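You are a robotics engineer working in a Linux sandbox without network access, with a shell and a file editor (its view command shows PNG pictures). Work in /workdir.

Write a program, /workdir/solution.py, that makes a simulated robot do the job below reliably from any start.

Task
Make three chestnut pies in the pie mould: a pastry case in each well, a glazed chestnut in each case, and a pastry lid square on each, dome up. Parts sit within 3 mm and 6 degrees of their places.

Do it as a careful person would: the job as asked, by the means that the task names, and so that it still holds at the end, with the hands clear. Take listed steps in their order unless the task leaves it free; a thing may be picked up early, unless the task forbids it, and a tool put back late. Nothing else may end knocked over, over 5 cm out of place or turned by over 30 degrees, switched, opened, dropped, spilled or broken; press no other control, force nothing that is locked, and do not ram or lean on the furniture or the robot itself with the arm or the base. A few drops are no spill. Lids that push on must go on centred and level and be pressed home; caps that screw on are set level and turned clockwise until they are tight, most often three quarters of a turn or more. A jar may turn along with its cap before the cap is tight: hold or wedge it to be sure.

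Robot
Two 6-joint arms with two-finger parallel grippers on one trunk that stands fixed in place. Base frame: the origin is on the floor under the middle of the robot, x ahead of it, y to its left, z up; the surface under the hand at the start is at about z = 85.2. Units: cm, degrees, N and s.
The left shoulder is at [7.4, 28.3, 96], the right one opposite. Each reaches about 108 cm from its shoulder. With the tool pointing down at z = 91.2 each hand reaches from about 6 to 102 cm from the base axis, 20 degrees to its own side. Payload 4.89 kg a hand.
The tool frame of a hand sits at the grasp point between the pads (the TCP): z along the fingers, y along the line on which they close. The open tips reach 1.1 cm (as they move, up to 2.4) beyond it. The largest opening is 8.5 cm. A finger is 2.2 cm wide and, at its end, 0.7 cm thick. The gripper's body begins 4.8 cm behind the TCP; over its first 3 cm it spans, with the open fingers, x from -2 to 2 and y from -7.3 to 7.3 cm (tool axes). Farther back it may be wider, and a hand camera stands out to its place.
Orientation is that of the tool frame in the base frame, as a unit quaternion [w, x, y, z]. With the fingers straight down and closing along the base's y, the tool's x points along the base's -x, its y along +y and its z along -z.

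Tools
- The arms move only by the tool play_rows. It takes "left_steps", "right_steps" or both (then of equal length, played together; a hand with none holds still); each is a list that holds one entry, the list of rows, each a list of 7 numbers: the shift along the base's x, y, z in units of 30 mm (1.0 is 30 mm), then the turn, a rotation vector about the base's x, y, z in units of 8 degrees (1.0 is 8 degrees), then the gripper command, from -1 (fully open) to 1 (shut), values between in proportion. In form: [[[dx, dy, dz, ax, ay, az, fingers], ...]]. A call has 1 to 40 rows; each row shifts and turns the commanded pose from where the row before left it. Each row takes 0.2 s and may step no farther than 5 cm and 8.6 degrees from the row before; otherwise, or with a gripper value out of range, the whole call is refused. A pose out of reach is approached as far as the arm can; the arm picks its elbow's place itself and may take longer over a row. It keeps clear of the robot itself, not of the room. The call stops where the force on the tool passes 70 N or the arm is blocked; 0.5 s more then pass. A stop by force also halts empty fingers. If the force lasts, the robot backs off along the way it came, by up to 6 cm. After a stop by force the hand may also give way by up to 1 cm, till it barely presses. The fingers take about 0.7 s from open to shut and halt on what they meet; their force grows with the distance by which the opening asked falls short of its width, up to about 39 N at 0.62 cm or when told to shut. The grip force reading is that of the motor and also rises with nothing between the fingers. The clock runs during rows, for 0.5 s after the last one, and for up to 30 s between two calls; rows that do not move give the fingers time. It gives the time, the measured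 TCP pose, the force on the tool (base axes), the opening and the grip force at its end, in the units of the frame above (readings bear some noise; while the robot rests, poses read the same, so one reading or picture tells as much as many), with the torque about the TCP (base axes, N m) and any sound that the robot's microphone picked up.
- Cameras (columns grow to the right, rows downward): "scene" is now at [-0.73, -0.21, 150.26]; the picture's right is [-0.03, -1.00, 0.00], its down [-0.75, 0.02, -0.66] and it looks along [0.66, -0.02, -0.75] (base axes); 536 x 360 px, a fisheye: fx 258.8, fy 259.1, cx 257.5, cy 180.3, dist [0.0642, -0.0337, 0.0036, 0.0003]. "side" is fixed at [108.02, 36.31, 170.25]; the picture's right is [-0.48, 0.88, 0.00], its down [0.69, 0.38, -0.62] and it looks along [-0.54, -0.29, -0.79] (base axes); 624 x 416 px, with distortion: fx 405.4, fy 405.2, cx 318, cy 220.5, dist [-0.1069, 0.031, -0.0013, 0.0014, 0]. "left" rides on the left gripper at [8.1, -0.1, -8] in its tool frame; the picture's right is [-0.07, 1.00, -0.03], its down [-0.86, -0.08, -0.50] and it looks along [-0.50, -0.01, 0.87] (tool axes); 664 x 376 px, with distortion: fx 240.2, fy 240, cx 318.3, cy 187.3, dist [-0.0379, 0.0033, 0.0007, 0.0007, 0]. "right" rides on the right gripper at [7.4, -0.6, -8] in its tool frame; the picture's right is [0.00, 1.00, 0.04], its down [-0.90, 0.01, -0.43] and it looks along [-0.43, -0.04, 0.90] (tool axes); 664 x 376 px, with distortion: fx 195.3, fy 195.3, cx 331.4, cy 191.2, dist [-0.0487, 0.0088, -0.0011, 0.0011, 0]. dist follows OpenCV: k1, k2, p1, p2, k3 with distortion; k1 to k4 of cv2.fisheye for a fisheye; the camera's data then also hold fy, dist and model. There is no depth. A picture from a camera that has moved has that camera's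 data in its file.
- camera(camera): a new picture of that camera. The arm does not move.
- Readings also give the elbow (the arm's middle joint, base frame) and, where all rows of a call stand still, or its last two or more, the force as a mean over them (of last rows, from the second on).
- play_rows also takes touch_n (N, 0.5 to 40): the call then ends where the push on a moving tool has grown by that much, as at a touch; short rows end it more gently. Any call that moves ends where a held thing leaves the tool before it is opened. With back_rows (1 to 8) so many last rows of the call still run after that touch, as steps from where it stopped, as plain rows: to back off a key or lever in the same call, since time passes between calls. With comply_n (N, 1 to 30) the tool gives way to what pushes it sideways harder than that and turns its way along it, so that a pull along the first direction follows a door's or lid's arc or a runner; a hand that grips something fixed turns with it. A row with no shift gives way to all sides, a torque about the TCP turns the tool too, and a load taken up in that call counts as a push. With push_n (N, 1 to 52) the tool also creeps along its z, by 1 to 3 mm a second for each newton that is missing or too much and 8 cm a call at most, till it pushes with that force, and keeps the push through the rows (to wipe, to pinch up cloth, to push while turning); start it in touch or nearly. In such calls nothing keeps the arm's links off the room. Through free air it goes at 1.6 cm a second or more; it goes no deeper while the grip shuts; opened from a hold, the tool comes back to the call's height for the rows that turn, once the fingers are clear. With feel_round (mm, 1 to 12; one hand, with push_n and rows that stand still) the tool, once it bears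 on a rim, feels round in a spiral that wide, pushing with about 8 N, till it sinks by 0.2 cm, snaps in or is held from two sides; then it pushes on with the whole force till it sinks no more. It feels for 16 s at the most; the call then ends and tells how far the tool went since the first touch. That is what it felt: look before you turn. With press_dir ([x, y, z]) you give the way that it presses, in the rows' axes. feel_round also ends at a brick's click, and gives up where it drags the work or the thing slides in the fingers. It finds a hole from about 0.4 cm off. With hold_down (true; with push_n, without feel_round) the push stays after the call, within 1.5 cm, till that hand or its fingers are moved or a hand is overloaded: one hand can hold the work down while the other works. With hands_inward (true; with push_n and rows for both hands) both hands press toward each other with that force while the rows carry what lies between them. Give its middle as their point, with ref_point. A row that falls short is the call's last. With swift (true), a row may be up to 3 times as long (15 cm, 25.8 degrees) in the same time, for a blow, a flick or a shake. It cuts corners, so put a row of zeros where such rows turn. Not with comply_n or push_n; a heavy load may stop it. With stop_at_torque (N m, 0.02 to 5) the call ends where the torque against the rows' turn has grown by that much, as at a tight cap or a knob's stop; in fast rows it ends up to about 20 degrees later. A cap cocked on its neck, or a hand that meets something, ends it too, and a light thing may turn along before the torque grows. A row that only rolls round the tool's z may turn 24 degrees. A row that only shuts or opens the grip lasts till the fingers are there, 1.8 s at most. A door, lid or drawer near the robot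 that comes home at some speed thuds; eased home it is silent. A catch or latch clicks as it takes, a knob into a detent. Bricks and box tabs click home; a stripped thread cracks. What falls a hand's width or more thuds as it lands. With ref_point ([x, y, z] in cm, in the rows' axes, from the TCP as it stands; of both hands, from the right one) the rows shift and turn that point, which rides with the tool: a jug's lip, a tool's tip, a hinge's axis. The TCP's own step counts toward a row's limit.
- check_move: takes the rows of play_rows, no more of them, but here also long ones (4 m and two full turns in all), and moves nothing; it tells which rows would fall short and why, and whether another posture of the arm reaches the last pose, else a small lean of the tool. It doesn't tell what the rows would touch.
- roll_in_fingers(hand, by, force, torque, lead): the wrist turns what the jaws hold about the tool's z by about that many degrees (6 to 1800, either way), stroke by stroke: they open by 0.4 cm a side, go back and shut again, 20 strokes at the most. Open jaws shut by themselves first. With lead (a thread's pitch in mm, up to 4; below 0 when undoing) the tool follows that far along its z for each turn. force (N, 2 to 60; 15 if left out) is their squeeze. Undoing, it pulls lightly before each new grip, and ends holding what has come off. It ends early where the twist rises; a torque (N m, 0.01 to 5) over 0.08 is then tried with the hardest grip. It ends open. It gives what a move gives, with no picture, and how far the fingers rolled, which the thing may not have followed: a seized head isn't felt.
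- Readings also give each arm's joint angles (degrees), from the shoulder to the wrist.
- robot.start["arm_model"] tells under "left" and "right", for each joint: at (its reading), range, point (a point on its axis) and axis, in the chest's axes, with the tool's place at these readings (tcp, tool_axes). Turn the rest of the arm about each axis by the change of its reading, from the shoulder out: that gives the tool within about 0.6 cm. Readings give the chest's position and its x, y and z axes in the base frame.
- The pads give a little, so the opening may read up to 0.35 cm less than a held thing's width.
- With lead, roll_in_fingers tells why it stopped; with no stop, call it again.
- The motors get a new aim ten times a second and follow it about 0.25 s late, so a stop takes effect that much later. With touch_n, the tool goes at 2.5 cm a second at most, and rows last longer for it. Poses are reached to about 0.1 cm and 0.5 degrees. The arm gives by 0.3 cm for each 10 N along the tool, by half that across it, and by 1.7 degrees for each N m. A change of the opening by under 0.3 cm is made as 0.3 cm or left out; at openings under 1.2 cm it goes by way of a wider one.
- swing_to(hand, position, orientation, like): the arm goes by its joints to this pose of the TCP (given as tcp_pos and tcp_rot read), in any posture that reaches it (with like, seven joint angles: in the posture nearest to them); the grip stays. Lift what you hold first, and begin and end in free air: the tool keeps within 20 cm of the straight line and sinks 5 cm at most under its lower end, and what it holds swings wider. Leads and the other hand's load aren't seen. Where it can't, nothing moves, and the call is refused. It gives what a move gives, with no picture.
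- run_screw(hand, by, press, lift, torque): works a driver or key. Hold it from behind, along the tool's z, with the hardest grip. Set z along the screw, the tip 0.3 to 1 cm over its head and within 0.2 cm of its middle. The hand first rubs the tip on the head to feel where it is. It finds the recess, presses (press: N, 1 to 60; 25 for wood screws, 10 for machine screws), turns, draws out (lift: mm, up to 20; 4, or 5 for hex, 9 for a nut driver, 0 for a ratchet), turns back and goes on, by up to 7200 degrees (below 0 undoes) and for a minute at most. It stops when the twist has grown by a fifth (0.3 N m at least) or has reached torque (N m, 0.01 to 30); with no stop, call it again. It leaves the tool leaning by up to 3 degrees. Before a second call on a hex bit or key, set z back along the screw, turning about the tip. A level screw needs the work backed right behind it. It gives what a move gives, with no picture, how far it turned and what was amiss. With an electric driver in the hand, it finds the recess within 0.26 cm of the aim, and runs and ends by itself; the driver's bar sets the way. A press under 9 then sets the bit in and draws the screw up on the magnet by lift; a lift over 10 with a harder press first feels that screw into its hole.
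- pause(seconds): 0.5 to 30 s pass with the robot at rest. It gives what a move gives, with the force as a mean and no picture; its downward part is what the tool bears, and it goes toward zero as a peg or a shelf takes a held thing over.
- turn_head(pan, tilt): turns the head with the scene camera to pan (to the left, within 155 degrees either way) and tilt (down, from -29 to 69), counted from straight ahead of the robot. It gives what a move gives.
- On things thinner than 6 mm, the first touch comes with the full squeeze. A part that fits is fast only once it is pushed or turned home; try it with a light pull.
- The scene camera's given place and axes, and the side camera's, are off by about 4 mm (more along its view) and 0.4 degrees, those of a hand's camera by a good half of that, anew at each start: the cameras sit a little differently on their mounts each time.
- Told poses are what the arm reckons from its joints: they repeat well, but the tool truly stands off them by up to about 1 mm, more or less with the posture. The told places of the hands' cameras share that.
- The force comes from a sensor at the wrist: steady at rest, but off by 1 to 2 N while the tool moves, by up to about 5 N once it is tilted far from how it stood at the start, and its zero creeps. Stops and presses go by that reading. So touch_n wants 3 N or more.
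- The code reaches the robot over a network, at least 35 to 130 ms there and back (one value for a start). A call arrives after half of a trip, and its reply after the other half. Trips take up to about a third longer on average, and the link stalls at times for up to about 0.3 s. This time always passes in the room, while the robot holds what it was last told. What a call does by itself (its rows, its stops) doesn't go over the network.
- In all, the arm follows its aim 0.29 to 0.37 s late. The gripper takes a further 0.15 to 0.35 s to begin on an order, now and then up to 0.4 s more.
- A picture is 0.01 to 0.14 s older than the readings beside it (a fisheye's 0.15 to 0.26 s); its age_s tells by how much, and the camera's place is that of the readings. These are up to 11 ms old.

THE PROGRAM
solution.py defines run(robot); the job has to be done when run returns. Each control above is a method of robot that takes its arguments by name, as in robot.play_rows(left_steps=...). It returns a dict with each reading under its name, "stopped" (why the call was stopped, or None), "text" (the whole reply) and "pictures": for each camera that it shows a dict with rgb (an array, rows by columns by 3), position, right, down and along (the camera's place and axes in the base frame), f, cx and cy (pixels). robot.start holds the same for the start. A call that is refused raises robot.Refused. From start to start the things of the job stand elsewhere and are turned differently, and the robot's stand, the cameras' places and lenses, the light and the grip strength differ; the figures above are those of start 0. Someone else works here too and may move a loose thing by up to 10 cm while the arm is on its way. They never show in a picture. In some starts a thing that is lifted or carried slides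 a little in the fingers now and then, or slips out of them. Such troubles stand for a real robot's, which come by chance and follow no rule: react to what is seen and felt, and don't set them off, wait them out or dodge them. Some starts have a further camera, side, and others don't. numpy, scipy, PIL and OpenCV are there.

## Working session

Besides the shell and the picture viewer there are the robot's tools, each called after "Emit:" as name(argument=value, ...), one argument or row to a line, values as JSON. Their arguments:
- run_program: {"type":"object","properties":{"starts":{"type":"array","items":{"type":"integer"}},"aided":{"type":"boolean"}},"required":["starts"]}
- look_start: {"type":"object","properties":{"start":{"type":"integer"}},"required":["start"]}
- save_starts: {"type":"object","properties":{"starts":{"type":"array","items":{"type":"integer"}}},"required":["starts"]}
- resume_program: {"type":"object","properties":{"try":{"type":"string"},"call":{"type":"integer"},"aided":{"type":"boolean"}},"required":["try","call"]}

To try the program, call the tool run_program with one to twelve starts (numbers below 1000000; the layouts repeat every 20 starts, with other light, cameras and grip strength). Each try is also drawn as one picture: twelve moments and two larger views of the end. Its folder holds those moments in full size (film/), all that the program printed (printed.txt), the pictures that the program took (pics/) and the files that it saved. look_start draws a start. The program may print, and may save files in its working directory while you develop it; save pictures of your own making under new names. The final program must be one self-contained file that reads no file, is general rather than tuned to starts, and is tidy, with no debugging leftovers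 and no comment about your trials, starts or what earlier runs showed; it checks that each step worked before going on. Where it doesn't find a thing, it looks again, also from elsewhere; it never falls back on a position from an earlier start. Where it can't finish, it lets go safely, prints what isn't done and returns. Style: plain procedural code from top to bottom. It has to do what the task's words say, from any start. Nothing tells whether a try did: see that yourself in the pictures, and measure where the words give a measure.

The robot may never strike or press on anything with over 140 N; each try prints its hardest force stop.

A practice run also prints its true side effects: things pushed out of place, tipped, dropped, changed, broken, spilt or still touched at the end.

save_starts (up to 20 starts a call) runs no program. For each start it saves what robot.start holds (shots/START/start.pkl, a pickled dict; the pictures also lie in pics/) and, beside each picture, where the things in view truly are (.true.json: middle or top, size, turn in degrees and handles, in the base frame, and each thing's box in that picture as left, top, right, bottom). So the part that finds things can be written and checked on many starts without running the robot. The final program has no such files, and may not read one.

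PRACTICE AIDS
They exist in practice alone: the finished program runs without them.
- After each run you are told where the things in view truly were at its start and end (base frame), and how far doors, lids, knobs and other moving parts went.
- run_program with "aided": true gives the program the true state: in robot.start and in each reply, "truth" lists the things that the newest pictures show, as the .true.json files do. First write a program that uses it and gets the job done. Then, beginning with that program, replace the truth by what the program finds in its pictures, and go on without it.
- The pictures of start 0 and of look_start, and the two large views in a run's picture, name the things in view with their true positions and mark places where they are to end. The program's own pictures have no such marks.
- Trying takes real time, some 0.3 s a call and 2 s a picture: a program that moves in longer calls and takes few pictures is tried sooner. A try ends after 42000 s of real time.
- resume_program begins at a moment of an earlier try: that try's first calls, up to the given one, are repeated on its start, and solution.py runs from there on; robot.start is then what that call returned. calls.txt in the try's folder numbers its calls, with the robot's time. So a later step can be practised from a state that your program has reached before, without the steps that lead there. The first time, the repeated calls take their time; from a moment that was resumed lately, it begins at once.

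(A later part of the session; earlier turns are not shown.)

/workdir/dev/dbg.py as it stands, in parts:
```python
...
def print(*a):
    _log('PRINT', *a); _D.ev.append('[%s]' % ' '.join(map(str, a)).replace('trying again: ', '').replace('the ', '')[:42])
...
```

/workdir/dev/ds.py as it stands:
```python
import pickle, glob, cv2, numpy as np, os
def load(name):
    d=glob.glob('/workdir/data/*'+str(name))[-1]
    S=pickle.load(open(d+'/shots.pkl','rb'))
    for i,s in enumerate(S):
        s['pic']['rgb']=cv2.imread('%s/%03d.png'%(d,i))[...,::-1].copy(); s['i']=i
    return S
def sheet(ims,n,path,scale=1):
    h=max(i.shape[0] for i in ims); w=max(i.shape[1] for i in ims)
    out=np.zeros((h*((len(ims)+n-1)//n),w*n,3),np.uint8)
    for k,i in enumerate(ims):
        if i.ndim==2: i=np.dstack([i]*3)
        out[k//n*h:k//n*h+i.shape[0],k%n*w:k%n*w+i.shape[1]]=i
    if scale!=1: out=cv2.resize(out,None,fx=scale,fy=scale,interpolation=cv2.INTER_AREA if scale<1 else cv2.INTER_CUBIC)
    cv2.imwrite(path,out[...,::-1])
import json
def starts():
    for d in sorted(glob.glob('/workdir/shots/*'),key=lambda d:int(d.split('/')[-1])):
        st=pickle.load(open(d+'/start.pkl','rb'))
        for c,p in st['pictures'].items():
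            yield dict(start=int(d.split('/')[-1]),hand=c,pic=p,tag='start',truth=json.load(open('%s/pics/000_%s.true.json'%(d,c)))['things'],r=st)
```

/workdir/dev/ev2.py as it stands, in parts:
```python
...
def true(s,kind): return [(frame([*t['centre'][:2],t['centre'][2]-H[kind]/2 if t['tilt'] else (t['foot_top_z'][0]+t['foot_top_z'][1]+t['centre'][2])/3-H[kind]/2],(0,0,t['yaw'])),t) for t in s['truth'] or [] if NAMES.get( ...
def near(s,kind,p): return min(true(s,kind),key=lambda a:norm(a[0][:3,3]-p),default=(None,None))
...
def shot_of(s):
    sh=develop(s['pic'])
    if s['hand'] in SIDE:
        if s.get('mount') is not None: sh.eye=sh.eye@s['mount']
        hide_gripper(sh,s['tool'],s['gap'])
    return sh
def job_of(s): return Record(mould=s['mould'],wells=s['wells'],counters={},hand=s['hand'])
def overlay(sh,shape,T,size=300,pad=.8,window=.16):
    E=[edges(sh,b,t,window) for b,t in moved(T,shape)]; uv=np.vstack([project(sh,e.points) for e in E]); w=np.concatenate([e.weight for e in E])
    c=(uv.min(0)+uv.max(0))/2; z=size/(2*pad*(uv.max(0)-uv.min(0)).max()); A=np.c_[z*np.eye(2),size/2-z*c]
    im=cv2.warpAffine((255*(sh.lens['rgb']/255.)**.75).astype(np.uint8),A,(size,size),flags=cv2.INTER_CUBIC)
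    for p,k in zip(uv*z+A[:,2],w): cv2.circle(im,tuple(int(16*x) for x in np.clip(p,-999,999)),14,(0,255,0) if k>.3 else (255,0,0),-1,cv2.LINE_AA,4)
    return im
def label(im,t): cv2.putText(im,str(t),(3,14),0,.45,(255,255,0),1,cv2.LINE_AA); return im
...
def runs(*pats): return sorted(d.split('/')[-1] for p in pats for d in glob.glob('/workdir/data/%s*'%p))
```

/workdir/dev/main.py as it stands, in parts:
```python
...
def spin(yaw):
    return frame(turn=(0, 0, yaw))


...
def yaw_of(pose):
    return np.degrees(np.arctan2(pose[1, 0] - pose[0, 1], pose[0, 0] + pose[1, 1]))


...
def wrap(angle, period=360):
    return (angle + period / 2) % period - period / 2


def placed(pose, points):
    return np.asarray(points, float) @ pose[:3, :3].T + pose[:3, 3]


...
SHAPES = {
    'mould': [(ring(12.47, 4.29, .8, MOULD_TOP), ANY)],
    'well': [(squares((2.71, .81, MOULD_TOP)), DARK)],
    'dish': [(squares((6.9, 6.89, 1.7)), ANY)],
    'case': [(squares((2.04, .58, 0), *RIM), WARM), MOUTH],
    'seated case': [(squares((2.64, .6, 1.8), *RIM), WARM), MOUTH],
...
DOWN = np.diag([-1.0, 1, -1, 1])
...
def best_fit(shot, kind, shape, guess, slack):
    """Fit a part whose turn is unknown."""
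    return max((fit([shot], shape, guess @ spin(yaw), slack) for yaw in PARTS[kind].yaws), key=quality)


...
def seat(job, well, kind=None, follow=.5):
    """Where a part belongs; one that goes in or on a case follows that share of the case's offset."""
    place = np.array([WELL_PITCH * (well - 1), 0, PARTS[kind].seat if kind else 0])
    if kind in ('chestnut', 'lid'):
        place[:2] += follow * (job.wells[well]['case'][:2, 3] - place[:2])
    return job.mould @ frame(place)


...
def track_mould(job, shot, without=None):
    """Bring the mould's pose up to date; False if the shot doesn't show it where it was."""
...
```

Emit:
run_program(
  starts=[200,219,201,208],
  aided=true,
)

```text
start 200: the program ran to its end; ended at 906 s after 526 calls; force stops 0; side effects: none; picture: runs/024_start200/film.png
truly, at the start (base frame, cm): pie mould middle [61.5, -2.7, 86.3], turned 35.0 degrees; pastry case middle [79.7, 35.4, 86.7], turned -47.0 degrees; glazed chestnut middle [52.4, 9.7, 86.8], turned 168.0 degrees; pastry lid middle [77.1, 16.1, 86.7], turned 85.0 degrees; pastry case middle [61.2, 16.4, 86.7], turned 159.0 degrees; glazed chestnut middle [51.1, 16.3, 86.8], turned 10.0 degrees; pastry lid middle [39.0, -8.6, 86.7], turned 106.0 degrees; pastry case middle [35.5, -0.9, 87.3], turned 52.0 degrees; glazed chestnut middle [46.2, 13.3, 86.8], turned -117.0 degrees; pastry lid middle [41.4, -18.1, 86.7], turned 159.0 degrees; green board middle [40.1, -8.9, 85.5], turned 21.0 degrees; shallow chestnut dish middle [49.4, 12.3, 86.0], turned 28.0 degrees; blue board middle [71.1, 22.1, 85.5], turned 50.0 degrees; small pan support middle [84.8, -11.9, 87.9], turned 75.0 degrees; large pan support middle [84.3, -34.0, 87.9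], turned 18.0 degrees
truly, at the end (base frame, cm): pie mould middle [66.4, -1.0, 86.3], turned 35.0 degrees; pastry case middle [73.2, 3.5, 87.1], turned -145.0 degrees; glazed chestnut middle [73.2, 3.4, 87.1], turned -138.0 degrees; pastry lid middle [59.6, -5.7, 89.4], turned 35.0 degrees; pastry case middle [66.3, -1.1, 87.1], turned 124.0 degrees; glazed chestnut middle [59.7, -5.4, 87.1], turned -22.0 degrees; pastry lid middle [73.1, 3.5, 89.4], turned 125.0 degrees; pastry case middle [59.6, -5.8, 87.1], turned 33.0 degrees; glazed chestnut middle [66.3, -1.0, 86.8], turned -163.0 degrees; pastry lid middle [66.4, -1.0, 89.4], turned 124.0 degrees
truly, parts that move: scale power button slides from 0 (shut) to 2 (open) mm: -0 at the start, -0 to -0 on the way, -0 at the end; scale tare button slides from 0 (shut) to 2 (open) mm: -0 at the start, -0 to -0 on the way, -0 at the end
M ca C F [views of mould do not agree] PUT_ ca C F ca ca / ch D ch N N touch N N touch touch N N ch N touch touch N touch touch N N touch touch N touch N N touch touch N touch touch N ch D ch N N / N touch touch N touch N N N N touch touch N N N N N li A li li /
BAD 0.19 0.15 0.15 | 0.28/y7 0.27/y-18/t146 0.28/y33 | 0.18 0.00 0.07 | 91 pics

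start 219: the program ran to its end; ended at 586 s after 335 calls; force stops 0; side effects: none; picture: runs/024_start219/film.png
truly, at the start (base frame, cm): pie mould middle [83.9, -8.9, 86.1], turned 76.0 degrees; pastry case middle [74.7, -36.3, 87.0], turned -159.0 degrees; glazed chestnut middle [74.2, -11.1, 86.5], turned -116.0 degrees; pastry lid middle [71.1, 12.3, 86.5], turned -87.0 degrees; pastry case middle [67.7, 4.3, 86.4], turned -169.0 degrees; glazed chestnut middle [68.1, -8.2, 86.5], turned -170.0 degrees; pastry lid middle [80.7, 12.1, 86.5], turned 12.0 degrees; pastry case middle [66.6, -35.8, 87.0], turned 23.0 degrees; glazed chestnut middle [67.1, -13.0, 86.5], turned -176.0 degrees; pastry lid middle [86.5, -36.6, 86.5], turned 139.0 degrees; green board middle [76.0, -34.5, 85.3], turned 92.0 degrees; blue board middle [69.7, 14.4, 85.3], turned 88.0 degrees; shallow chestnut dish middle [69.5, -10.7, 85.8], turned 75.0 degrees
truly, at the end (base frame, cm): pie mould middle [83.9, -8.9, 86.1], turned 76.0 degrees; pastry case middle [83.9, -8.8, 86.8], turned 166.0 degrees; glazed chestnut middle [81.7, -16.9, 86.8], turned -93.0 degrees; pastry lid middle [84.0, -9.0, 89.2], turned -104.0 degrees; pastry case middle [81.9, -16.8, 86.8], turned 166.0 degrees; glazed chestnut middle [86.0, -0.9, 86.8], turned 80.0 degrees; pastry lid middle [85.9, -1.0, 89.2], turned -14.0 degrees; pastry case middle [85.9, -0.9, 86.8], turned -14.0 degrees; glazed chestnut middle [84.1, -8.8, 86.8], turned 86.0 degrees; pastry lid middle [82.0, -16.9, 89.2], turned 166.0 degrees
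truly, parts that move: scale power button slides from 0 (shut) to 2 (open) mm: -0 at the start, -0 to -0 on the way, -0 at the end; scale tare button slides from 0 (shut) to 2 (open) mm: -0 at the start, -0 to -0 on the way, -0 at the end
M ca C F ca ca / ch D ch N N N ch D ch N N N ch N / li li li /
OK 0.09 0.11 0.11 | 0.18/y4 0.23/y10 0.27/y11 | 0.10 0.14 0.05 | 65 pics

start 201: the program ran to its end; ended at 723 s after 387 calls; force stops 0; side effects: none; picture: runs/024_start201/film.png
truly, at the start (base frame, cm): pie mould middle [71.3, -10.0, 86.5], turned -132.0 degrees; pastry case middle [74.4, 30.5, 87.3], turned 53.0 degrees; glazed chestnut middle [62.4, 5.6, 87.0], turned 79.0 degrees; pastry lid middle [75.8, 21.8, 86.9], turned 26.0 degrees; pastry case middle [87.0, 22.7, 87.2], turned -105.0 degrees; glazed chestnut middle [58.9, 7.8, 87.0], turned 48.0 degrees; pastry lid middle [54.8, -25.5, 86.9], turned 149.0 degrees; pastry case middle [81.9, 14.2, 87.5], turned 87.0 degrees; glazed chestnut middle [56.2, 2.2, 87.0], turned -124.0 degrees; pastry lid middle [88.8, 10.9, 86.9], turned -24.0 degrees; blue board middle [51.2, -18.2, 85.7], turned 19.0 degrees; shallow chestnut dish middle [58.4, 5.2, 86.3], turned 62.0 degrees; green board middle [82.1, 16.7, 85.7], turned 39.0 degrees
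truly, at the end (base frame, cm): pie mould middle [71.3, -10.0, 86.5], turned -132.0 degrees; pastry case middle [66.0, -16.1, 87.3], turned 48.0 degrees; glazed chestnut middle [65.9, -16.1, 87.3], turned 51.0 degrees; pastry lid middle [66.0, -16.0, 89.6], turned -42.0 degrees; pastry case middle [71.4, -9.9, 87.3], turned -132.0 degrees; glazed chestnut middle [76.7, -3.8, 87.3], turned 60.0 degrees; pastry lid middle [71.3, -9.9, 89.6], turned 138.0 degrees; pastry case middle [76.8, -3.8, 87.3], turned 48.0 degrees; glazed chestnut middle [71.6, -9.9, 87.3], turned -99.0 degrees; pastry lid middle [76.9, -3.8, 89.6], turned -42.0 degrees
truly, parts that move: scale power button slides from 0 (shut) to 2 (open) mm: -0 at the start, -0 to -0 on the way, -0 at the end; scale tare button slides from 0 (shut) to 2 (open) mm: -0 at the start, -0 to -0 on the way, -0 at the end
M ca C F ca ca / ch D ch D ch N ch D ch N ch N touch touch N N N N N N / N N li li li /
BAD 0.21 0.15 0.13 | 0.12/y3 0.32/y33 0.17/y12 | 0.22 0.10 0.16 | 71 pics

start 208: the program ran to its end; ended at 744 s after 416 calls; force stops 0; side effects: none; picture: runs/024_start208/film.png
truly, at the start (base frame, cm): pie mould middle [61.7, 1.0, 86.1], turned 49.0 degrees; pastry case middle [62.8, 32.8, 86.8], turned 122.0 degrees; glazed chestnut middle [45.7, 8.7, 86.5], turned 89.0 degrees; pastry lid middle [66.9, 28.1, 86.5], turned -140.0 degrees; pastry case middle [57.0, 21.6, 86.4], turned -35.0 degrees; glazed chestnut middle [44.4, 15.7, 86.5], turned -41.0 degrees; pastry lid middle [74.1, 23.7, 86.5], turned -51.0 degrees; pastry case middle [42.5, -16.2, 87.0], turned -72.0 degrees; glazed chestnut middle [41.9, 11.1, 86.5], turned -74.0 degrees; pastry lid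 middle [78.3, 14.8, 86.5], turned 165.0 degrees; blue board middle [37.3, -10.8, 85.3], turned 46.0 degrees; shallow chestnut dish middle [45.3, 12.4, 85.8], turned 35.0 degrees; green board middle [73.6, 21.7, 85.3], turned 45.0 degrees; scale power button middle [87.0, 26.8, 86.7], slid to -0.0 (shut 0.0, open 0.2); kitchen scale middle [92.6, 30.1, 86.1], turned -10.0 degrees
truly, at the end (base frame, cm): pie mould middle [61.7, 1.0, 86.1], turned 49.0 degrees; pastry case middle [66.9, 7.1, 86.8], turned 139.0 degrees; glazed chestnut middle [56.4, -5.1, 86.8], turned 47.0 degrees; pastry lid middle [67.0, 7.2, 89.2], turned 139.0 degrees; pastry case middle [61.6, 0.9, 86.8], turned -41.0 degrees; glazed chestnut middle [67.0, 6.9, 86.8], turned -133.0 degrees; pastry lid middle [61.6, 1.0, 89.2], turned -131.0 degrees; pastry case middle [56.4, -5.2, 86.8], turned -41.0 degrees; glazed chestnut middle [61.8, 0.8, 86.8], turned -121.0 degrees; pastry lid middle [56.3, -5.2, 89.2], turned 139.0 degrees
truly, parts that move: scale power button slides from 0 (shut) to 2 (open) mm: -0 at the start, -0 to -0 on the way, -0 at the end; scale tare button slides from 0 (shut) to 2 (open) mm: -0 at the start, -0 to -0 on the way, -0 at the end
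M ca C F ca ca / ch D ch N N N N N ch N N N N N ch D ch N N N N N N / N li li li /
BAD 0.07 0.15 0.20 | 0.13 0.23/y10 0.32 | 0.05 0.10 0.05 | 75 pics
```

```bash
cd /workdir && for s in 208 219 201; do echo == $s; grep -E "inspect \('chestnut|NUDGE|in_hand.* [23]\.[0-9]+ [0-9.]+$|calibrated" runs/024_start$s/log.txt | sed -E "s/NUDGE +[0-9] <[^>]*>/N/; s/inspect \('chestnut', ([0-9])\) <([^ ]+ [^ ]+) [^ ]+ (y[^ ]+) t0.0>.*(o[0-9.]+) i.*TRUE/\1: \2 \3/; s/ +/ /g" | cut -c1-90 | tr '\n' ';' ; echo; done
```

```text
== 208
42 calibrated <61.70 0.87 84.89 y49.3 t0.0> [-0. 0.12 -0.19];212 in_hand <-0.06 -0.00 -0.00 y-0.6 t0.0> o0.97 i0.97 s0.65 2.96 8.5;225 0: -0.36 -0.18 y-4.6 [-0.32 -0.22 -0.05 -1.23 0. ];225 N 180 0.39;239 0: -0.11 -0.20 y-1.7 [-0.11 -0.17 -0.05 -2.17 0. ];239 N 270 0.21;257 0: -0.08 -0.18 y-0.8 [-0.11 -0.17 -0.05 -2.2 0. ];257 N 270 0.29;276 0: -0.13 0.01 y-0.3 [-0.1 -0.03 -0.05 -2.2 0. ];276 N 180 0.29;290 0: 0.21 0.01 y-2.9 [ 0.18 -0.05 -0.05 -2.18 0. ];290 N 0 0.18;304 0: 0.21 0.02 y-3.2 [ 0.18 -0.05 -0.05 -2.2 0. ];326 in_hand <-0.07 0.01 -0.06 y-0.6 t0.0> o0.98 i0.98 s0.62 2.96 10.4;339 1: 0.38 0.22 y-171.7 [ 0.29 0.12 -0.05 7.78 0. ];339 N 0 0.40;353 1: -0.12 0.32 y71.8 [-0.07 0.08 -0.05 8.8 0. ];353 N 90 0.26;373 1: 0.09 0.03 y-44.4 [-0.02 -0.28 -0.05 9.8 0. ];373 N 0 0.07;387 1: 0.01 -0.14 y-168.3 [-0.09 -0.21 -0.05 9.81 0. ];387 N 270 0.20;406 1: -0.01 -0.09 y-169.6 [-0.09 -0.21 -0.05 9.8 0. ];406 N 270 0.23;426 1: 0.06 0.09 y-47.9 [-0.09 -0.21 -0.05 9.79 0. ];478 in_hand <0.06 0.01 -0.04 y-0.4 t0.0> o0.98 i0.98 s0.62 2.96 11.2;493 2: 0.25 0.39 y56.1 [ 0.31 0.08 -0.05 -2.25 0. ];493 N 90 0.35;512 2: 0.37 -0.06 y177.2 [ 0.29 -0.21 -0.05 -2.26 0. ];512 N 0 0.38;526 2: 0.11 -0.08 y178.4 [ 0.01 -0.18 -0.05 -2.22 0. ];526 N 270 0.14;546 2: 0.00 0.25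 y59.5 [ 0.02 -0.04 -0.05 -2.23 0. ];546 N 90 0.11;565 2: 0.09 -0.04 y-177.4 [ 0.09 -0.12 -0.05 -2.28 0. ];565 N 0 0.22;579 2: -0.29 0.14 y55.9 [-0.27 -0.16 -0.05 -2.23 0. ];579 N 180 0.26;593 2: -0.17 -0.05 y176.0 [-0.19 -0.1 -0.05 -2.25 0. ];595 0: 0.29 -0.18 y-124.3 [ 0.18 -0.04 -0.05 -2.24 0. ];595 N 0 0.25;610 0: 0.14 0.02 y-1.7 [ 0.12 0.03 -0.05 -2.23 0. ];611 1: 0.08 0.08 y-45.9 [-0.09 -0.21 -0.05 9.73 0. ];613 2: -0.20 -0.06 y177.1 [-0.2 -0.11 -0.05 -2.3 0. ];
== 219
42 calibrated <83.80 -8.85 84.88 y-103.7 t0.0> [-0.06 -0.51 0.11];214 in_hand <0.04 0.03 -0.03 y-0.4 t0.0> o0.96 i0.96 s0.62 3.0 12.1;227 2: -0.57 -0.36 y6.0 [-0.49 -0.35 -0.05 11.98 0. ];227 N 180 0.55;240 2: -0.20 -0.33 y26.2 [-0.2 -0.28 -0.05 11.95 0. ];240 N 270 0.37;258 2: -0.18 -0.18 y19.1 [-0.12 -0.16 -0.05 11.94 0. ];258 N 180 0.32;272 2: 0.09 -0.13 y3.7 [ 0.09 -0.2 -0.05 10.99 0. ];321 in_hand <-0.14 0.00 0.11 y0.1 t0.0> o0.94 i0.94 s0.62 3.0 11.7;336 1: 0.40 0.33 y-176.2 [ 0.44 0.31 -0.05 9.95 0. ];336 N 0 0.45;355 1: 0.15 0.33 y-169.7 [ 0.12 0.34 -0.05 10.02 0. ];355 N 90 0.31;368 1: 0.14 0.12 y-171.2 [ 0.17 0.15 -0.05 10.02 0. ];368 N 0 0.33;386 1: -0.09 0.12 y-171.7 [-0.15 0.17 -0.05 9.98 0. ];414 in_hand <-0.15 -0.03 0.13 y-0.5 t0.0> o0.96 i0.96 s0.65 3.0 11.7;430 0: 0.16 0.16 y-174.9 [ 0.22 0.18 -0.05 3.99 0. ];430 N 0 0.22;448 0: -0.07 0.08 y-177.9 [-0.07 0.09 -0.05 4.07 0. ];449 0: -0.09 0.10 y-174.4 [-0.07 0.1 -0.05 4.02 0. ];451 1: -0.15 0.14 y-170.8 [-0.15 0.17 -0.05 10.02 0. ];455 2: 0.01 -0.16 y8.3 [ 0.09 -0.19 -0.05 11.03 0. ];
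== 201
42 calibrated <71.32 -9.95 85.38 y47.8 t0.0> [ 0.15 -0.03 0.02];252 in_hand <-0.01 0.01 -0.03 y-0.1 t0.0> o0.95 i0.95 s0.61 2.96 5.1;266 0: -0.02 -0.17 y2.8 [ 0.05 -0.23 0.05 2.14 0. ];266 N 270 0.16;284 0: -0.07 -0.09 y5.5 [ 0.05 -0.09 0.05 3.13 0. ];331 in_hand <0.01 0.12 -0.05 y-0.6 t0.0> o0.97 i0.97 s0.58 2.87 5.5;347 1: 0.18 0.14 y95.1 [ 0.43 0.12 0.05 34.18 0. ];347 N 90 0.13;366 1: 0.09 -0.00 y93.0 [ 0.35 -0.09 0.05 34.15 0. ];387 in_hand <-0.11 0.03 0.05 y-0.2 t0.0> o0.96 i0.96 s0.63 2.96 5.9;403 2: -0.22 -0.48 y-101.2 [-0.29 -0.39 0.05 14.19 0. ];403 N 270 0.50;422 2: -0.31 -0.28 y-110.1 [-0.35 -0.17 0.05 14.21 0. ];422 N 180 0.35;440 2: -0.32 -0.29 y-110.9 [-0.35 -0.18 0.05 14.17 0. ];440 N 180 0.61;458 2: -0.30 -0.12 y11.8 [-0.28 -0.11 0.05 14.15 0. ];458 N 180 0.86;479 2: 0.41 -0.15 y9.0 [ 0.43 -0.14 0.05 14.18 0. ];479 N 0 0.34;497 2: 0.22 -0.17 y15.5 [ 0.29 -0.14 0.05 13.17 0. ];497 N 270 0.45;516 2: 0.39 -0.08 y-110.6 [ 0.3 0.14 0.05 12.12 0. ];516 N 0 0.42;536 2: -0.02 0.12 y15.6 [ 0.02 0.16 0.05 12.18 0. ];541 0: -0.05 -0.08 y1.3 [ 0.05 -0.09 0.05 3.13 0. ];546 1: 0.30 -0.10 y-143.3 [ 0.35 -0.09 0.05 34.14 0. ];546 N 0 0.28;564 1: 0.27 0.10 y-23.8 [ 0.35 -0.09 0.05 34.16 0. ];564 N 0 0.43;584 1: 0.13 -0.12 y-145.6 [ 0.28 -0.16 0.05 33.16 0. ];585 2: -0.02 0.11 y8.8 [ 0.02 0.16 0.05 12.16 0. ];
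```

```bash
cd /workdir/dev && cat > t15.py <<'E'
from ev2 import *; import sys
ims=[]
for n in runs(*sys.argv[1:]):
    S=load(n); c=0; E=[]
    for s in S:
        if s['tag']!='inspect': continue
        j=job_of(s); p=placed(s['tool'],(4,0,9)); w=min(range(3),key=lambda w:norm(seat(j,w)[:3,3]-p))
        if list(j.wells[w])!=['case']: continue
        sh=shot_of(s); track_mould(j,sh,w); T,t=near(s,'chestnut',p); M=true(s,'mould')[0][0]
        f=best_fit(sh,'chestnut',SHAPES['chestnut'],seat(j,w,'chestnut'),(1,1,0,0,0,40)); c+=1
        if not t['tilt']: E.append([*(spin(-yaw_of(s['tool']@DOWN))@(f.pose-T-j.mould+M))[:2,3],*(f.pose-T-j.mould+M)[:2,3],wrap(yaw_of(f.pose)-yaw_of(T)),f.outer])
        if c%4==1 and c<20: ims.append(label(overlay(sh,SHAPES['chestnut'],f.pose,260,1.1),(n[-3:],s['i'])))
    print(n,len(E),np.mean(E,0),np.std(E,0))
sheet(ims[:20],5,'../v/a.png')
E
python t15.py 024
```

```text
024_start200 16 [-0.03 -0.11 -0.11 -0.03 -5.17  0.53] [  0.14   0.12   0.1    0.15 100.47   0.07]
024_start201 17 [  0.03  -0.04  -0.03  -0.06 -35.64   0.67] [ 0.1   0.09  0.12  0.05 69.34  0.06]
024_start208 23 [-0.12  0.04 -0.07  0.11 -9.72  0.93] [ 0.13  0.06  0.1   0.1  71.13  0.04]
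024_start219 13 [-0.    0.01 -0.    0.02 -0.25  0.67] [0.04 0.04 0.04 0.04 5.55 0.07]
```

View /workdir/v/a.png

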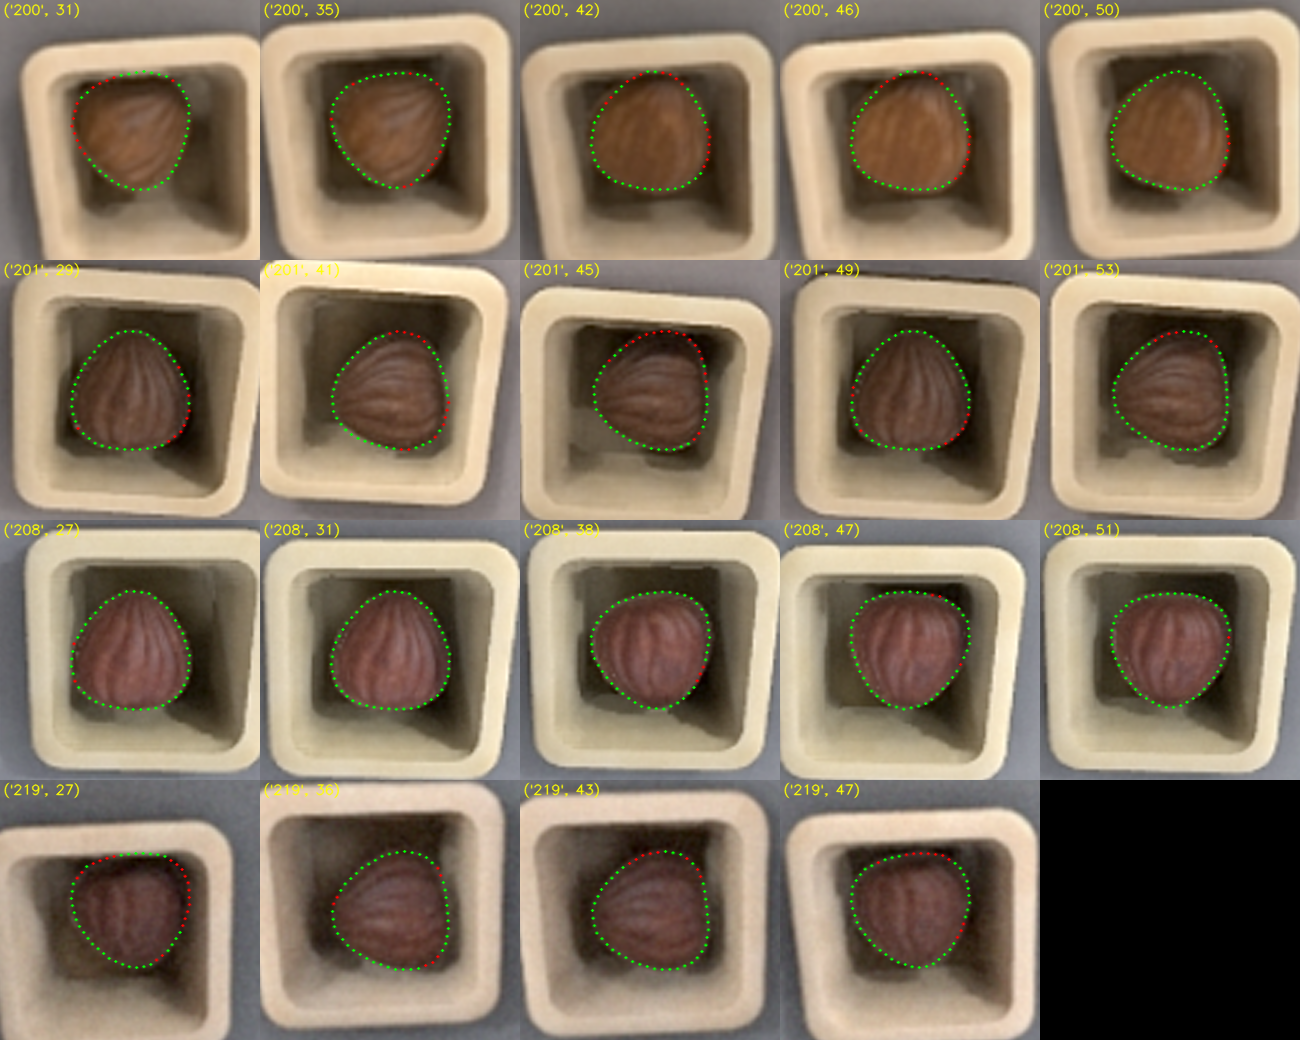

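```bash
cd /workdir && for r in 009_start0 010_start0 011_start0 013_start0 014_start0 015_start0 016_start0 017_start3; do echo == $r; cut -c1-170 runs/$r/printed.txt | head -14; done; cat dev/e8.py | head -60
```

```text
== 009_start0
2.2 -0.24:-0.3/2.20 0.08:-0.1/2.20 0.36:-0.2/2.20 0.53:-0.6/2.20 0.78:-0.9/2.20 1.05:-0.8/2.20 1.30:-0.1/2.20 1.51:-0.2/2.20 1.80:-0.2/2.20 [62.1, 8.9, 86.7] y162.0 t0
2.6 -0.26:0.0/2.58 0.05:0.0/2.58 0.30:-0.6/2.58 0.60:-0.5/2.58 0.79:-0.7/2.58 1.00:-0.2/2.58 1.28:-0.1/2.58 1.58:0.0/2.58 1.78:0.1/2.58 [62.1, 8.9, 86.7] y162.0 t0
2.9 -0.20:-0.1/2.93 0.08:-0.2/2.93 0.29:-0.1/2.93 0.57:0.0/2.93 0.76:-0.4/2.93 1.06:0.1/2.93 1.26:-0.1/2.93 1.61:0.1/2.93 1.82:-0.1/2.93 [62.1, 8.9, 86.7] y162.0 t0
3.25 -0.25:0.0/3.19 0.06:-0.7/3.19 0.33:0.0/3.19 0.54:-0.1/3.19 0.84:-0.7/3.19 1.02:-0.5/3.19 1.34:-0.2/3.19 1.52:-0.1/3.19 1.70:3.0/3.19 [62.1, 8.9, 86.7] y162.0 t0
== 010_start0
   short [0.13 0.08 0.23] 
moved before grip [64.7, 11.1, 86.5] y157.0 t0
   short [-0.08 -0.09 -0.28] 
   short [ 0.03  0.09 -0.37] 
2.2 -0.15:0.4/2.17 0.08:0.1/2.17 0.27:-0.5/2.17 0.56:-0.9/2.17 0.67:0.5/2.20 0.98:4.2/2.20 1.15:8.0/2.20 [61.5, -2.6, 87.0] y125.0 t0
   short [-0.02  0.04  0.28] 
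   short [-0.05 -0.08 -0.48] 
2.6 -0.19:-0.6/2.55 0.06:-0.1/2.55 0.26:-0.6/2.55 0.58:-0.4/2.55 0.71:1.1/2.55 0.92:3.6/2.58 1.05:9.7/2.58 [61.5, -2.6, 87.0] y125.0 t0
   short [0.06 0.01 0.31] 
   short [-0.2  -0.01 -0.52] 
2.9 -0.23:0.3/2.89 0.04:0.1/2.89 0.32:0.1/2.89 0.51:0.1/2.89 0.77:1.4/2.89 0.92:3.9/2.89 1.01:8.5/2.89 [61.4, -2.6, 87.0] y125.0 t0
   short [ 0.01 -0.02 -0.39] 
3.25 -0.24:-0.9/3.27 0.05:0.4/3.27 0.22:3.5/3.23 0.49:3.4/3.27 0.75:4.2/3.27 0.90:7.0/3.27 [61.4, -2.6, 88.3] y125.0 t0
== 011_start0
10 [ 0.01  0.09 -0.03] [ 0.01  0.1  -0.02] [ 0.01  0.1  -0.02] [61.2, 16.4, 86.7] y159.0 t0
8 [ 0.04 -0.08  0.03] [ 0.02 -0.08 -0.02] [ 0.03 -0.08 -0.02] [61.2, 16.4, 86.7] y159.0 t0
7 [-0.07  0.01  0.06] [-0.07  0.    0.06] [-0.07  0.    0.06] [61.2, 16.4, 86.7] y159.0 t0
6 [ 0.05  0.01 -0.06] [ 0.04  0.01 -0.05] [ 0.05  0.01 -0.05] [61.2, 16.4, 86.7] y159.0 t0
5 [-0.05  0.01  0.06] [-0.05  0.01  0.02] [-0.05  0.01  0.02] [61.2, 16.4, 86.7] y159.0 t0
A [ 0.06  0.02 -0.01] [ 0.06  0.02 -0.  ] [ 0.06  0.01 -0.01] [61.2, 16.4, 86.7] y159.0 t0
still [ 0.06  0.02 -0.01] [ 0.06  0.01 -0.01] [ 0.06  0.02 -0.01] [61.2, 16.4, 86.7] y159.0 t0
still [ 0.06  0.01 -0.01] [ 0.06  0.02 -0.01] [ 0.06  0.02 -0.01] [61.2, 16.4, 86.7] y159.0 t0
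12 [-0.04  0.01 -0.04] [-0.05  0.01  0.01] [-0.05  0.01  0.01] [61.2, 16.4, 86.7] y159.0 t0
still [-0.05  0.01  0.01] [-0.05  0.01  0.01] [-0.05  0.01  0.01] [61.2, 16.4, 86.7] y159.0 t0
7 [-0.01 -0.01  0.  ] [-0.01 -0.01  0.  ] [-0.01 -0.01  0.  ] [61.2, 16.4, 86.7] y159.0 t0
still [-0.01 -0.01  0.  ] [-0.01 -0.01  0.  ] [-0.01 -0.01  0.  ] [61.2, 16.4, 86.7] y159.0 t0
12 [ 0.    0.   -0.05] [ 0.    0.   -0.05] [ 0.    0.   -0.05] [61.2, 16.4, 86.7] y159.0 t0
still [ 0.    0.   -0.05] [ 0.    0.   -0.05] [ 0.    0.   -0.05] [61.2, 16.4, 86.7] y159.0 t0
== 013_start0
   STOP stopped in row 26 (left hand): the force on the tool passed its limit at 83 N (the reading
   STOP stopped in row 26 (left hand): the force on the tool passed its limit at 81 N (the reading
   STOP stopped in row 26 (left hand): the force on the tool passed its limit at 81 N (the reading
1 0.8 1.1 2.7 3.1 (-25.70 11.80 -0.5 t3) (-0.29 0.31 -0.5 t0) (1.59 0.25 -0.5 t30) (-0.00 -0.00 0.0 t0) (-0.00 -0.00 0.0 t0) (-0.00 -0.00 0.0 t0) (-0.00 -0.00 0.0 t0)
   STOP stopped in row 26 (left hand): the force on the tool passed its limit at 85 N (the reading
   STOP stopped in row 26 (left hand): the force on the tool passed its limit at 81 N (the reading
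   STOP stopped in row 26 (left hand): the force on the tool passed its limit at 80 N (the reading
   STOP stopped in row 26 (left hand): the force on the tool passed its limit at 79 N (the reading
   STOP stopped in row 26 (left hand): the force on the tool passed its limit at 80 N (the reading
   STOP stopped in row 26 (left hand): the force on the tool passed its limit at 78 N (the reading
   STOP stopped in row 26 (left hand): the force on the tool passed its limit at 81 N (the reading
1 0.8 1.1 2.7 5 (-0.00 -0.00 0.0 t0) (-0.00 -0.00 0.0 t0) (-0.00 -0.00 0.0 t0) (-0.00 -0.00 0.0 t0) (-0.00 -0.00 0.0 t0) (-0.00 -0.00 0.0 t0) (-0.00 -0.00 0.0 t0)
   STOP stopped in row 26 (left hand): the force on the tool passed its limit at 78 N (the reading
   STOP stopped in row 26 (left hand): the force on the tool passed its limit at 82 N (the reading
== 014_start0
1 0.8 1.1 2.7 3.1 (0.30 0.00 -0.9 t0) (-0.40 0.10 -1.1 t0) (-0.20 0.00 -1.1 t0) (-0.10 -0.10 -1.1 t0) (-0.40 0.20 -1.1 t0) (-0.30 -0.11 -1.1 t0) (-0.30 -0.10 -1.1 t0)
1 0.8 1.1 2.7 5 (-0.30 0.10 -1.2 t0) (-0.30 0.20 -1.1 t0) (-0.30 -0.10 -1.1 t0) (-0.30 -0.10 -1.1 t0) (-0.20 -0.10 -1.2 t0) (-0.20 0.00 -1.1 t0) (-0.20 -0.10 -1.1 t0)
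   short [-0.02  0.04 -0.25] 
   short [-0.03  0.03 -0.26] 
1 0.8 1.1 2.3 3.1 (-0.20 -0.10 -1.1 t0) (-0.40 -0.10 -1.1 t0) (-0.10 0.00 -1.1 t0) (-0.20 0.00 -1.1 t0) (-0.30 -0.11 -1.1 t0) (-0.20 -0.10 -1.1 t0) (-0.40 -0.20 -1.2 t0)
   short [-0.02  0.06 -0.25] 
   short [-0.04  0.02 -0.3 ] 
   short [-0.01  0.03 -0.27] 
   short [-0.03  0.03 -0.27] 
   short [ 0.01  0.02 -0.29] 
   short [-0.01  0.02 -0.26] 
   short [ 0.01  0.02 -0.26] 
   short [-0.03  0.03 -0.32] 
   short [-0.02  0.01 -0.27] 
== 015_start0
0 0 0 (0.00 0.40 -0.9 y91) (0.20 -0.40 -1.0 y90) (0.10 -0.30 -1.0 y89) (0.10 -0.40 -1.1 y88) (0.10 -0.30 -1.0 y94)
60 0 0 (0.06 0.50 -1.0 y92) (0.01 -0.22 -1.1 y92) (0.06 -0.31 -1.0 y89) (0.11 -0.40 -1.0 y91) (0.15 -0.26 -1.0 y89)
-60 0 0 (0.11 -0.41 -1.0 y91) (0.04 -0.14 -1.0 y90) (0.02 -0.36 -1.1 y89) (0.04 -0.14 -1.0 y90) (0.03 0.45 -1.0 y91)
0 0 3 (0.00 -0.20 -1.1 y90) (0.10 -0.40 -1.1 y90) (0.10 -0.30 -1.1 y88) (0.10 -0.40 -1.1 y90) (0.10 -0.40 -1.1 y90)
0 0 -3 (0.00 -0.40 -1.1 y90) (0.10 -0.40 -1.1 y88) (-0.10 -0.50 -1.0 y88) (0.20 -0.60 -1.1 y93) (0.10 -0.20 -1.1 y87)
0 0 8 (0.00 0.60 -1.0 y92) (0.10 -0.20 -1.0 y88) (0.10 -0.30 -1.1 y90) (0.10 -0.20 -1.0 y88) (0.10 -0.10 -1.1 y89)
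0 0 -8 (0.00 -0.30 -1.1 y89) (0.10 -0.50 -1.0 y89) (0.10 -0.30 -1.0 y89) (0.10 -0.30 -1.1 y93) (0.10 -0.50 -1.0 y90)
0 6 0 (0.20 -0.60 -1.1 y95) (0.00 -0.30 -1.0 y91) (0.00 -0.20 -1.0 y90) (-0.10 -0.30 -1.1 y90) (0.00 -0.40 -1.1 y91)
0 -6 0 (0.30 -0.40 -1.0 y89) (0.30 -0.50 -1.1 y89) (0.30 -0.50 -1.1 y90) (0.30 -0.40 -1.0 y90) (0.20 -0.30 -1.1 y90)
0 15 0 (-0.20 -0.20 -1.0 y93) (-0.20 -0.20 -1.1 y91) (-0.10 -0.20 -1.0 y92) (-0.30 -0.10 -1.0 y88) (-0.30 -0.20 -1.1 y91)
0 -15 0 (0.80 -0.40 -1.1 y97) (0.80 -0.40 -1.1 y97) (0.60 -0.10 -1.0 y90) (1.00 -0.40 -1.1 y99) (0.60 -0.50 -1.0 y88)
0 30 0 (-1.10 0.10 -1.0 y88) (-0.90 0.20 -1.0 y88) (-1.20 -0.20 -1.0 y82) (-1.20 -0.20 -1.0 y79) (-1.10 -0.40 -1.0 y87)
0 -30 0 (1.40 -0.40 -1.0 y104) (1.50 -0.30 -1.1 y102) (1.00 0.10 -1.1 y82) (1.40 -0.30 -1.1 y98) (1.40 -0.60 -1.1 y104)
== 016_start0
0.7 0 0 2.85 (0.1 -0.4 t1) (0.2 -0.7 t1) (0.3 -0.5 t0) (0.2 -0.4 t0) (0.5 -0.4 t1) (0.1 -0.2 t0)
0.7 4 0 2.89 (0.0 0.0 t4) (0.0 0.0 t4) (0.3 0.1 t4) (0.3 0.1 t4) (0.3 0.1 t4) (0.0 0.0 t3)
0.7 8 0 2.85 (-0.0 0.4 t8) (0.1 0.3 t8) (-0.0 0.3 t8) (-0.0 0.4 t8) (0.1 0.3 t8) (-0.0 0.5 t7)
0.7 -4 0 2.89 (0.1 -0.2 t4) (-0.0 0.4 t4) (0.0 -0.6 t4) (0.1 -0.6 t5) (0.3 -0.6 t4) (0.0 -0.2 t4)
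0.7 -8 0 2.89 (0.1 -0.3 t8) (0.1 -0.5 t9) (0.2 -0.5 t8) (0.1 -0.3 t8) (0.0 -0.3 t8) (0.1 -0.3 t8)
0.7 -12 0 2.89 (0.0 -0.4 t12) (0.1 -0.6 t12) (-0.0 0.3 t12) (0.1 -0.6 t12) (0.0 -0.7 t13) (0.1 -0.4 t13)
0.85 0 0 2.81 (0.1 0.0 t0) (0.1 -0.1 t0) (0.2 -0.2 t0) (0.1 -0.1 t0) (0.1 -0.4 t0) (0.0 -0.2 t0)
0.85 -6 0 2.81 (0.1 -0.3 t6) (0.1 -0.7 t6) (0.1 -0.3 t7) (0.2 -0.6 t7) (0.0 -0.4 t6) (0.1 -0.4 t6)
0.55 0 0 2.89 (-0.0 0.4 t0) (-0.0 0.4 t0) (0.1 0.3 t0) (-0.0 0.3 t1) (-0.0 0.3 t0) (-0.0 0.4 t0)
1.0 0 0 2.74 (0.0 0.0 t0) (0.1 0.0 t0) (0.1 0.1 t0) (0.1 0.1 t0) (0.0 0.0 t0) (0.0 0.0 t0)
== 017_start3
start (-0.21 -0.08 y0 t0|case 0.00 0.00)
0 0.9 [0.2, 0.3, -0.3] [-0.1, 0.1, 0.5] (-0.21 -0.08 y0 t0|case 0.00 0.00) (-0.21 -0.08 y0 t0|case 0.00 0.00)
180 1.2 [-0.5, -0.1, 0.4] [0.9, 0.5, 0.0] (-0.21 -0.08 y1 t0|case 0.00 0.00) (-0.21 -0.08 y1 t0|case 0.00 0.00)
180 0.9 [0.1, -0.3, 0.6] [0.6, 0.2, -0.1] (0.07 -0.07 y1 t0|case 0.00 0.00) (0.07 -0.07 y1 t0|case 0.00 0.00)
0 1.2 [0.6, 0.0, 0.4] [-0.3, 0.7, -0.2] (0.07 -0.07 y0 t0|case 0.00 0.00) (0.07 -0.07 y0 t0|case 0.00 0.00)
90 0.7 [-0.2, 0.4, 0.4] [0.2, -0.3, 0.1] (0.07 -0.07 y0 t0|case 0.00 0.00) (0.07 -0.07 y0 t0|case 0.00 0.00)
90 0.4 [0.4, -0.1, 0.4] [1.0, -0.8, 0.0] (0.08 -0.35 y1 t0|case 0.01 -0.28) (0.08 -0.21 y0 t0|case 0.00 -0.14)
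270 1.35 [0.4, 0.2, 0.4] [0.3, 0.3, -0.3] (0.08 -0.21 y0 t0|case 0.00 -0.14) (0.08 -0.21 y0 t0|case 0.00 -0.14)
270 1.0 [0.4, 0.5, 0.5] [-0.1, 0.6, 0.7] (0.14 0.15 y0 t0|case 0.00 -0.14) (0.14 0.15 y0 t0|case 0.00 -0.14)
90 0.8 [0.0, 0.1, 0.3] [0.1, -0.1, 0.5] (0.13 0.29 y0 t0|case 0.00 0.00) (0.13 0.29 y0 t0|case 0.00 0.00)
0 0.9 [0.5, 0.4, 0.8] [0.5, 0.0, 0.2] (0.13 0.29 y0 t0|case 0.00 0.00) (0.13 0.29 y0 t0|case 0.00 0.00)
180 1.2 [0.2, 0.0, 0.5] [0.6, 0.6, -0.5] (0.06 0.21 y0 t0|case 0.00 0.00) (0.06 0.21 y0 t0|case 0.00 0.00)

def job(s):
    M=true(s,'mould')[0][0]; table=M[2,3]
    todo={k:[T for T,_ in true(s,k)] for k in ('case','nut','lid')}
    for h in SIDE: park(s,h)
    quick_case(s,1,todo['case'][0],M)
    cur(s); P,t=nearest(s,'nut',todo['nut'][0][:3,3]); W=nearest(s,'case',M[:3,3])[0]
    c,h,k,m,lean=plan(s,'nut',P,W); use(s,h)
    G=grasp('nut',lean); A=P@frame(rv=(0,0,90*k))@G
    travel(s,h,up(A,2),table+9); move(s,h,gap=3.6); move(s,h,A,step=.6); move(s,h,gap=2.7)
    B=W@frame((0,0,2.9-.5-.8),(0,0,90*m))@G
    travel(s,h,up(B,2),table+8); move(s,h,B,step=.6); move(s,h,gap=3.1); move(s,h,gap=2.7); move(s,h,up(B,2)); cur(s)
    Q,t=nearest(s,'nut',W[:3,3]); N=W@frame(rv=(0,0,90*round(wrap(yaw_of(Q)-yaw_of(W))/90)))
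    def state():
        cur(s); Q,t=nearest(s,'nut',W[:3,3]); C=nearest(s,'case',W[:3,3])[0]
        return '(%.2f %.2f y%d t%d|case %.2f %.2f)'%(*(np.linalg.inv(N)@Q)[:2,3],wrap(yaw_of(Q)-yaw_of(N)),t['tilt'],*(np.linalg.inv(N)@C)[:2,3])
    print('start',state()); g=1.45; move(s,h,gap=g)
    for side,d in ((0,.9),(180,1.2),(180,.9),(0,1.2),(90,.7),(90,.4),(270,1.35),(270,1.0),(90,.8),(0,.9),(180,1.2)):
        def at(back,depth):
            T=N@frame(rv=(0,0,side))@frame((back+.7+g/2,0,2.9-depth+tip(g)),(0,0,90))
            if abs(arm(h,T@DOWN)[1])>90: T=T@frame(rv=(0,0,180))
            return T@DOWN
        move(s,h,at(1.42,-.5)); move(s,h,at(1.42,.9),step=.2); F0=s.r[h+'_ft_force']; move(s,h,at(d,.9),step=.15); F1=s.r[h+'_ft_force']; a=state()
        move(s,h,at(d+.15,-.5),step=.5); print(side,d,F0,F1,a,state())
```

```bash
cd /workdir && grep -E "inspect \('chestnut|NUDGE|STOP|PLACE  chest|grip [23]" runs/024_start200/log.txt | sed -E "s/NUDGE +[0-9] <[^>]*>/N/; s/inspect \('chestnut', ([0-9])\) <([^ ]+ [^ ]+) [^ ]+ (y[^ ]+) t0.0>.*(o[0-9.]+) i.*TRUE/\1: \2 \3/; s/stopped in row//; s/\(.* as much?//; s/ +/ /g" | cut -c1-100 | sed -n 6,52p; grep -h "PLACE  chest" runs/024_start2{08,19,01}/log.txt | awk '{print $11}' | tr '\n' ' '
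```

```text
209 grip 2.65 2.92 7.6 [-0.2, -0.4, 0.6] <50.49 14.25 88.55 y-21.7 t0.3> err [ 0.02 0.01 -0.07]
209 PLACE chestnut way(left c0 <50.46 14.26 85.54 y-109.6 t0.0> q90 lean0 w2)
221 grip 3.10 3.08 0.0 [-0.2, -0.8, -0.1] <59.69 -5.56 90.31 y-55.2 t0.1> err [0.03 0.03 0.01]
223 grip 2.70 2.59 0.0 [-0.1, -0.3, 0.3] <59.69 -5.56 90.31 y-55.2 t0.1> err [0.03 0.03 0.01]
226 2: 0.43 -0.66 y-109.1 [ 0.25 -0.63 0.05 36.21 0. ]
226 N 270 0.63
244 2: 0.22 -0.25 y128.2 [ 0.17 -0.22 0.05 36.22 0. ]
244 N 0 0.27
251 STOP 17 [-0.2, -0.2, 0.8] <57.42 -7.26 90.12 y-55.2 t0.1> 1.43 0.3
257 2: 0.17 -0.27 y123.2 [ 0.17 -0.21 0.05 36.22 0. ]
257 N 270 0.39
276 2: 0.42 -0.16 y-112.6 [ 0.23 -0.14 0.05 36.2 0. ]
276 N 0 0.62
283 STOP 17 [-0.7, -0.2, 1.2] <57.43 -7.28 90.13 y-55.2 t0.3> 1.49 0.0
285 STOP 9 [-0.8, -0.7, 0.4] <57.82 -6.92 90.10 y-55.2 t0.3> 1.49 0.1
289 2: -0.19 -0.04 y4.9 [-0.41 -0.18 0.05 36.22 0. ]
289 N 180 0.15
303 2: -0.09 -0.23 y-113.7 [-0.41 -0.18 0.05 36.21 0. ]
303 N 270 0.42
322 2: -0.15 -0.04 y-112.8 [-0.43 -0.04 0.05 35.22 0. ]
330 grip 3.60 3.56 0.0 [-0.6, -0.3, -0.5] <46.26 13.21 91.69 y-28.7 t0.3> err [-0.02 -0.02 -0.05]
337 grip 2.65 3.0 11.9 [-0.3, 0.1, 0.4] <46.29 13.27 88.54 y-28.2 t0.3> err [0. 0.01 0.01]
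337 PLACE chestnut way(left c0 <46.28 13.23 85.51 y-118.5 t0.0> q90 lean0 w1)
349 grip 3.10 3.21 0.0 [-0.4, -0.5, -0.4] <66.38 -1.07 90.31 y-55.3 t0.3> err [-0.05 -0. 0.02]
351 grip 2.70 3.0 12.2 [-0.1, -0.2, 0.6] <66.38 -1.07 90.32 y-55.3 t0.3> err [-0.05 -0. 0.03]
354 1: 0.15 -0.78 y159.3 [ 0.09 -0.92 0.25 -27.72 142. ]
354 N 270 0.71
363 STOP 12 [-0.3, 0.0, 0.7] <64.63 1.39 90.62 y34.9 t0.2> 1.49 0.1
364 STOP 6 [-0.3, -0.2, 0.5] <64.73 1.23 90.56 y34.9 t0.2> 1.49 0.0
371 1: 0.13 -0.58 y169.1 [ 0.07 -0.78 0.05 -26.72 157. ]
371 N 270 0.92
380 STOP 13 [-0.3, 0.0, 0.5] <64.53 1.52 90.54 y34.8 t0.1> 2.0 0.0
382 STOP 8 [-0.5, 0.1, 0.2] <64.63 1.29 90.48 y34.8 t0.1> 1.97 0.0
389 1: -0.00 -0.02 y43.1 [ 0.08 -0.42 0.05 -25.71 163. ]
389 N 180 0.08
402 1: 0.17 -0.04 y46.5 [ 0.21 -0.39 0.05 -25.73 163. ]
402 N 270 0.52
410 STOP 13 [-0.8, 0.5, 1.2] <64.80 1.11 90.47 y34.8 t0.3> 1.4 0.0
412 STOP 6 [-1.1, 0.9, 2.1] <64.88 0.95 90.50 y34.8 t0.3> 1.4 0.0
419 1: 0.17 0.11 y47.0 [ 0.19 -0.25 0.05 -25.72 163. ]
419 N 0 0.10
426 STOP 16 [-0.3, -0.3, 1.4] <64.04 -2.84 90.17 y-55.2 t0.3> 1.4 0.0
432 1: 0.02 -0.43 y169.2 [ 0.02 -0.5 -0.05 -22.75 169. ]
432 N 270 0.83
452 1: 0.12 0.52 y158.8 [ 0.1 0.66 -0.15 -21.73 154. ]
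452 N 90 0.47
461 STOP 15 [-0.5, -0.7, 1.0] <68.06 -3.51 90.29 y34.6 t0.1> 1.4 0.1
q270 q90 q90 q90 q270 q270 q270 q60 q270 
```

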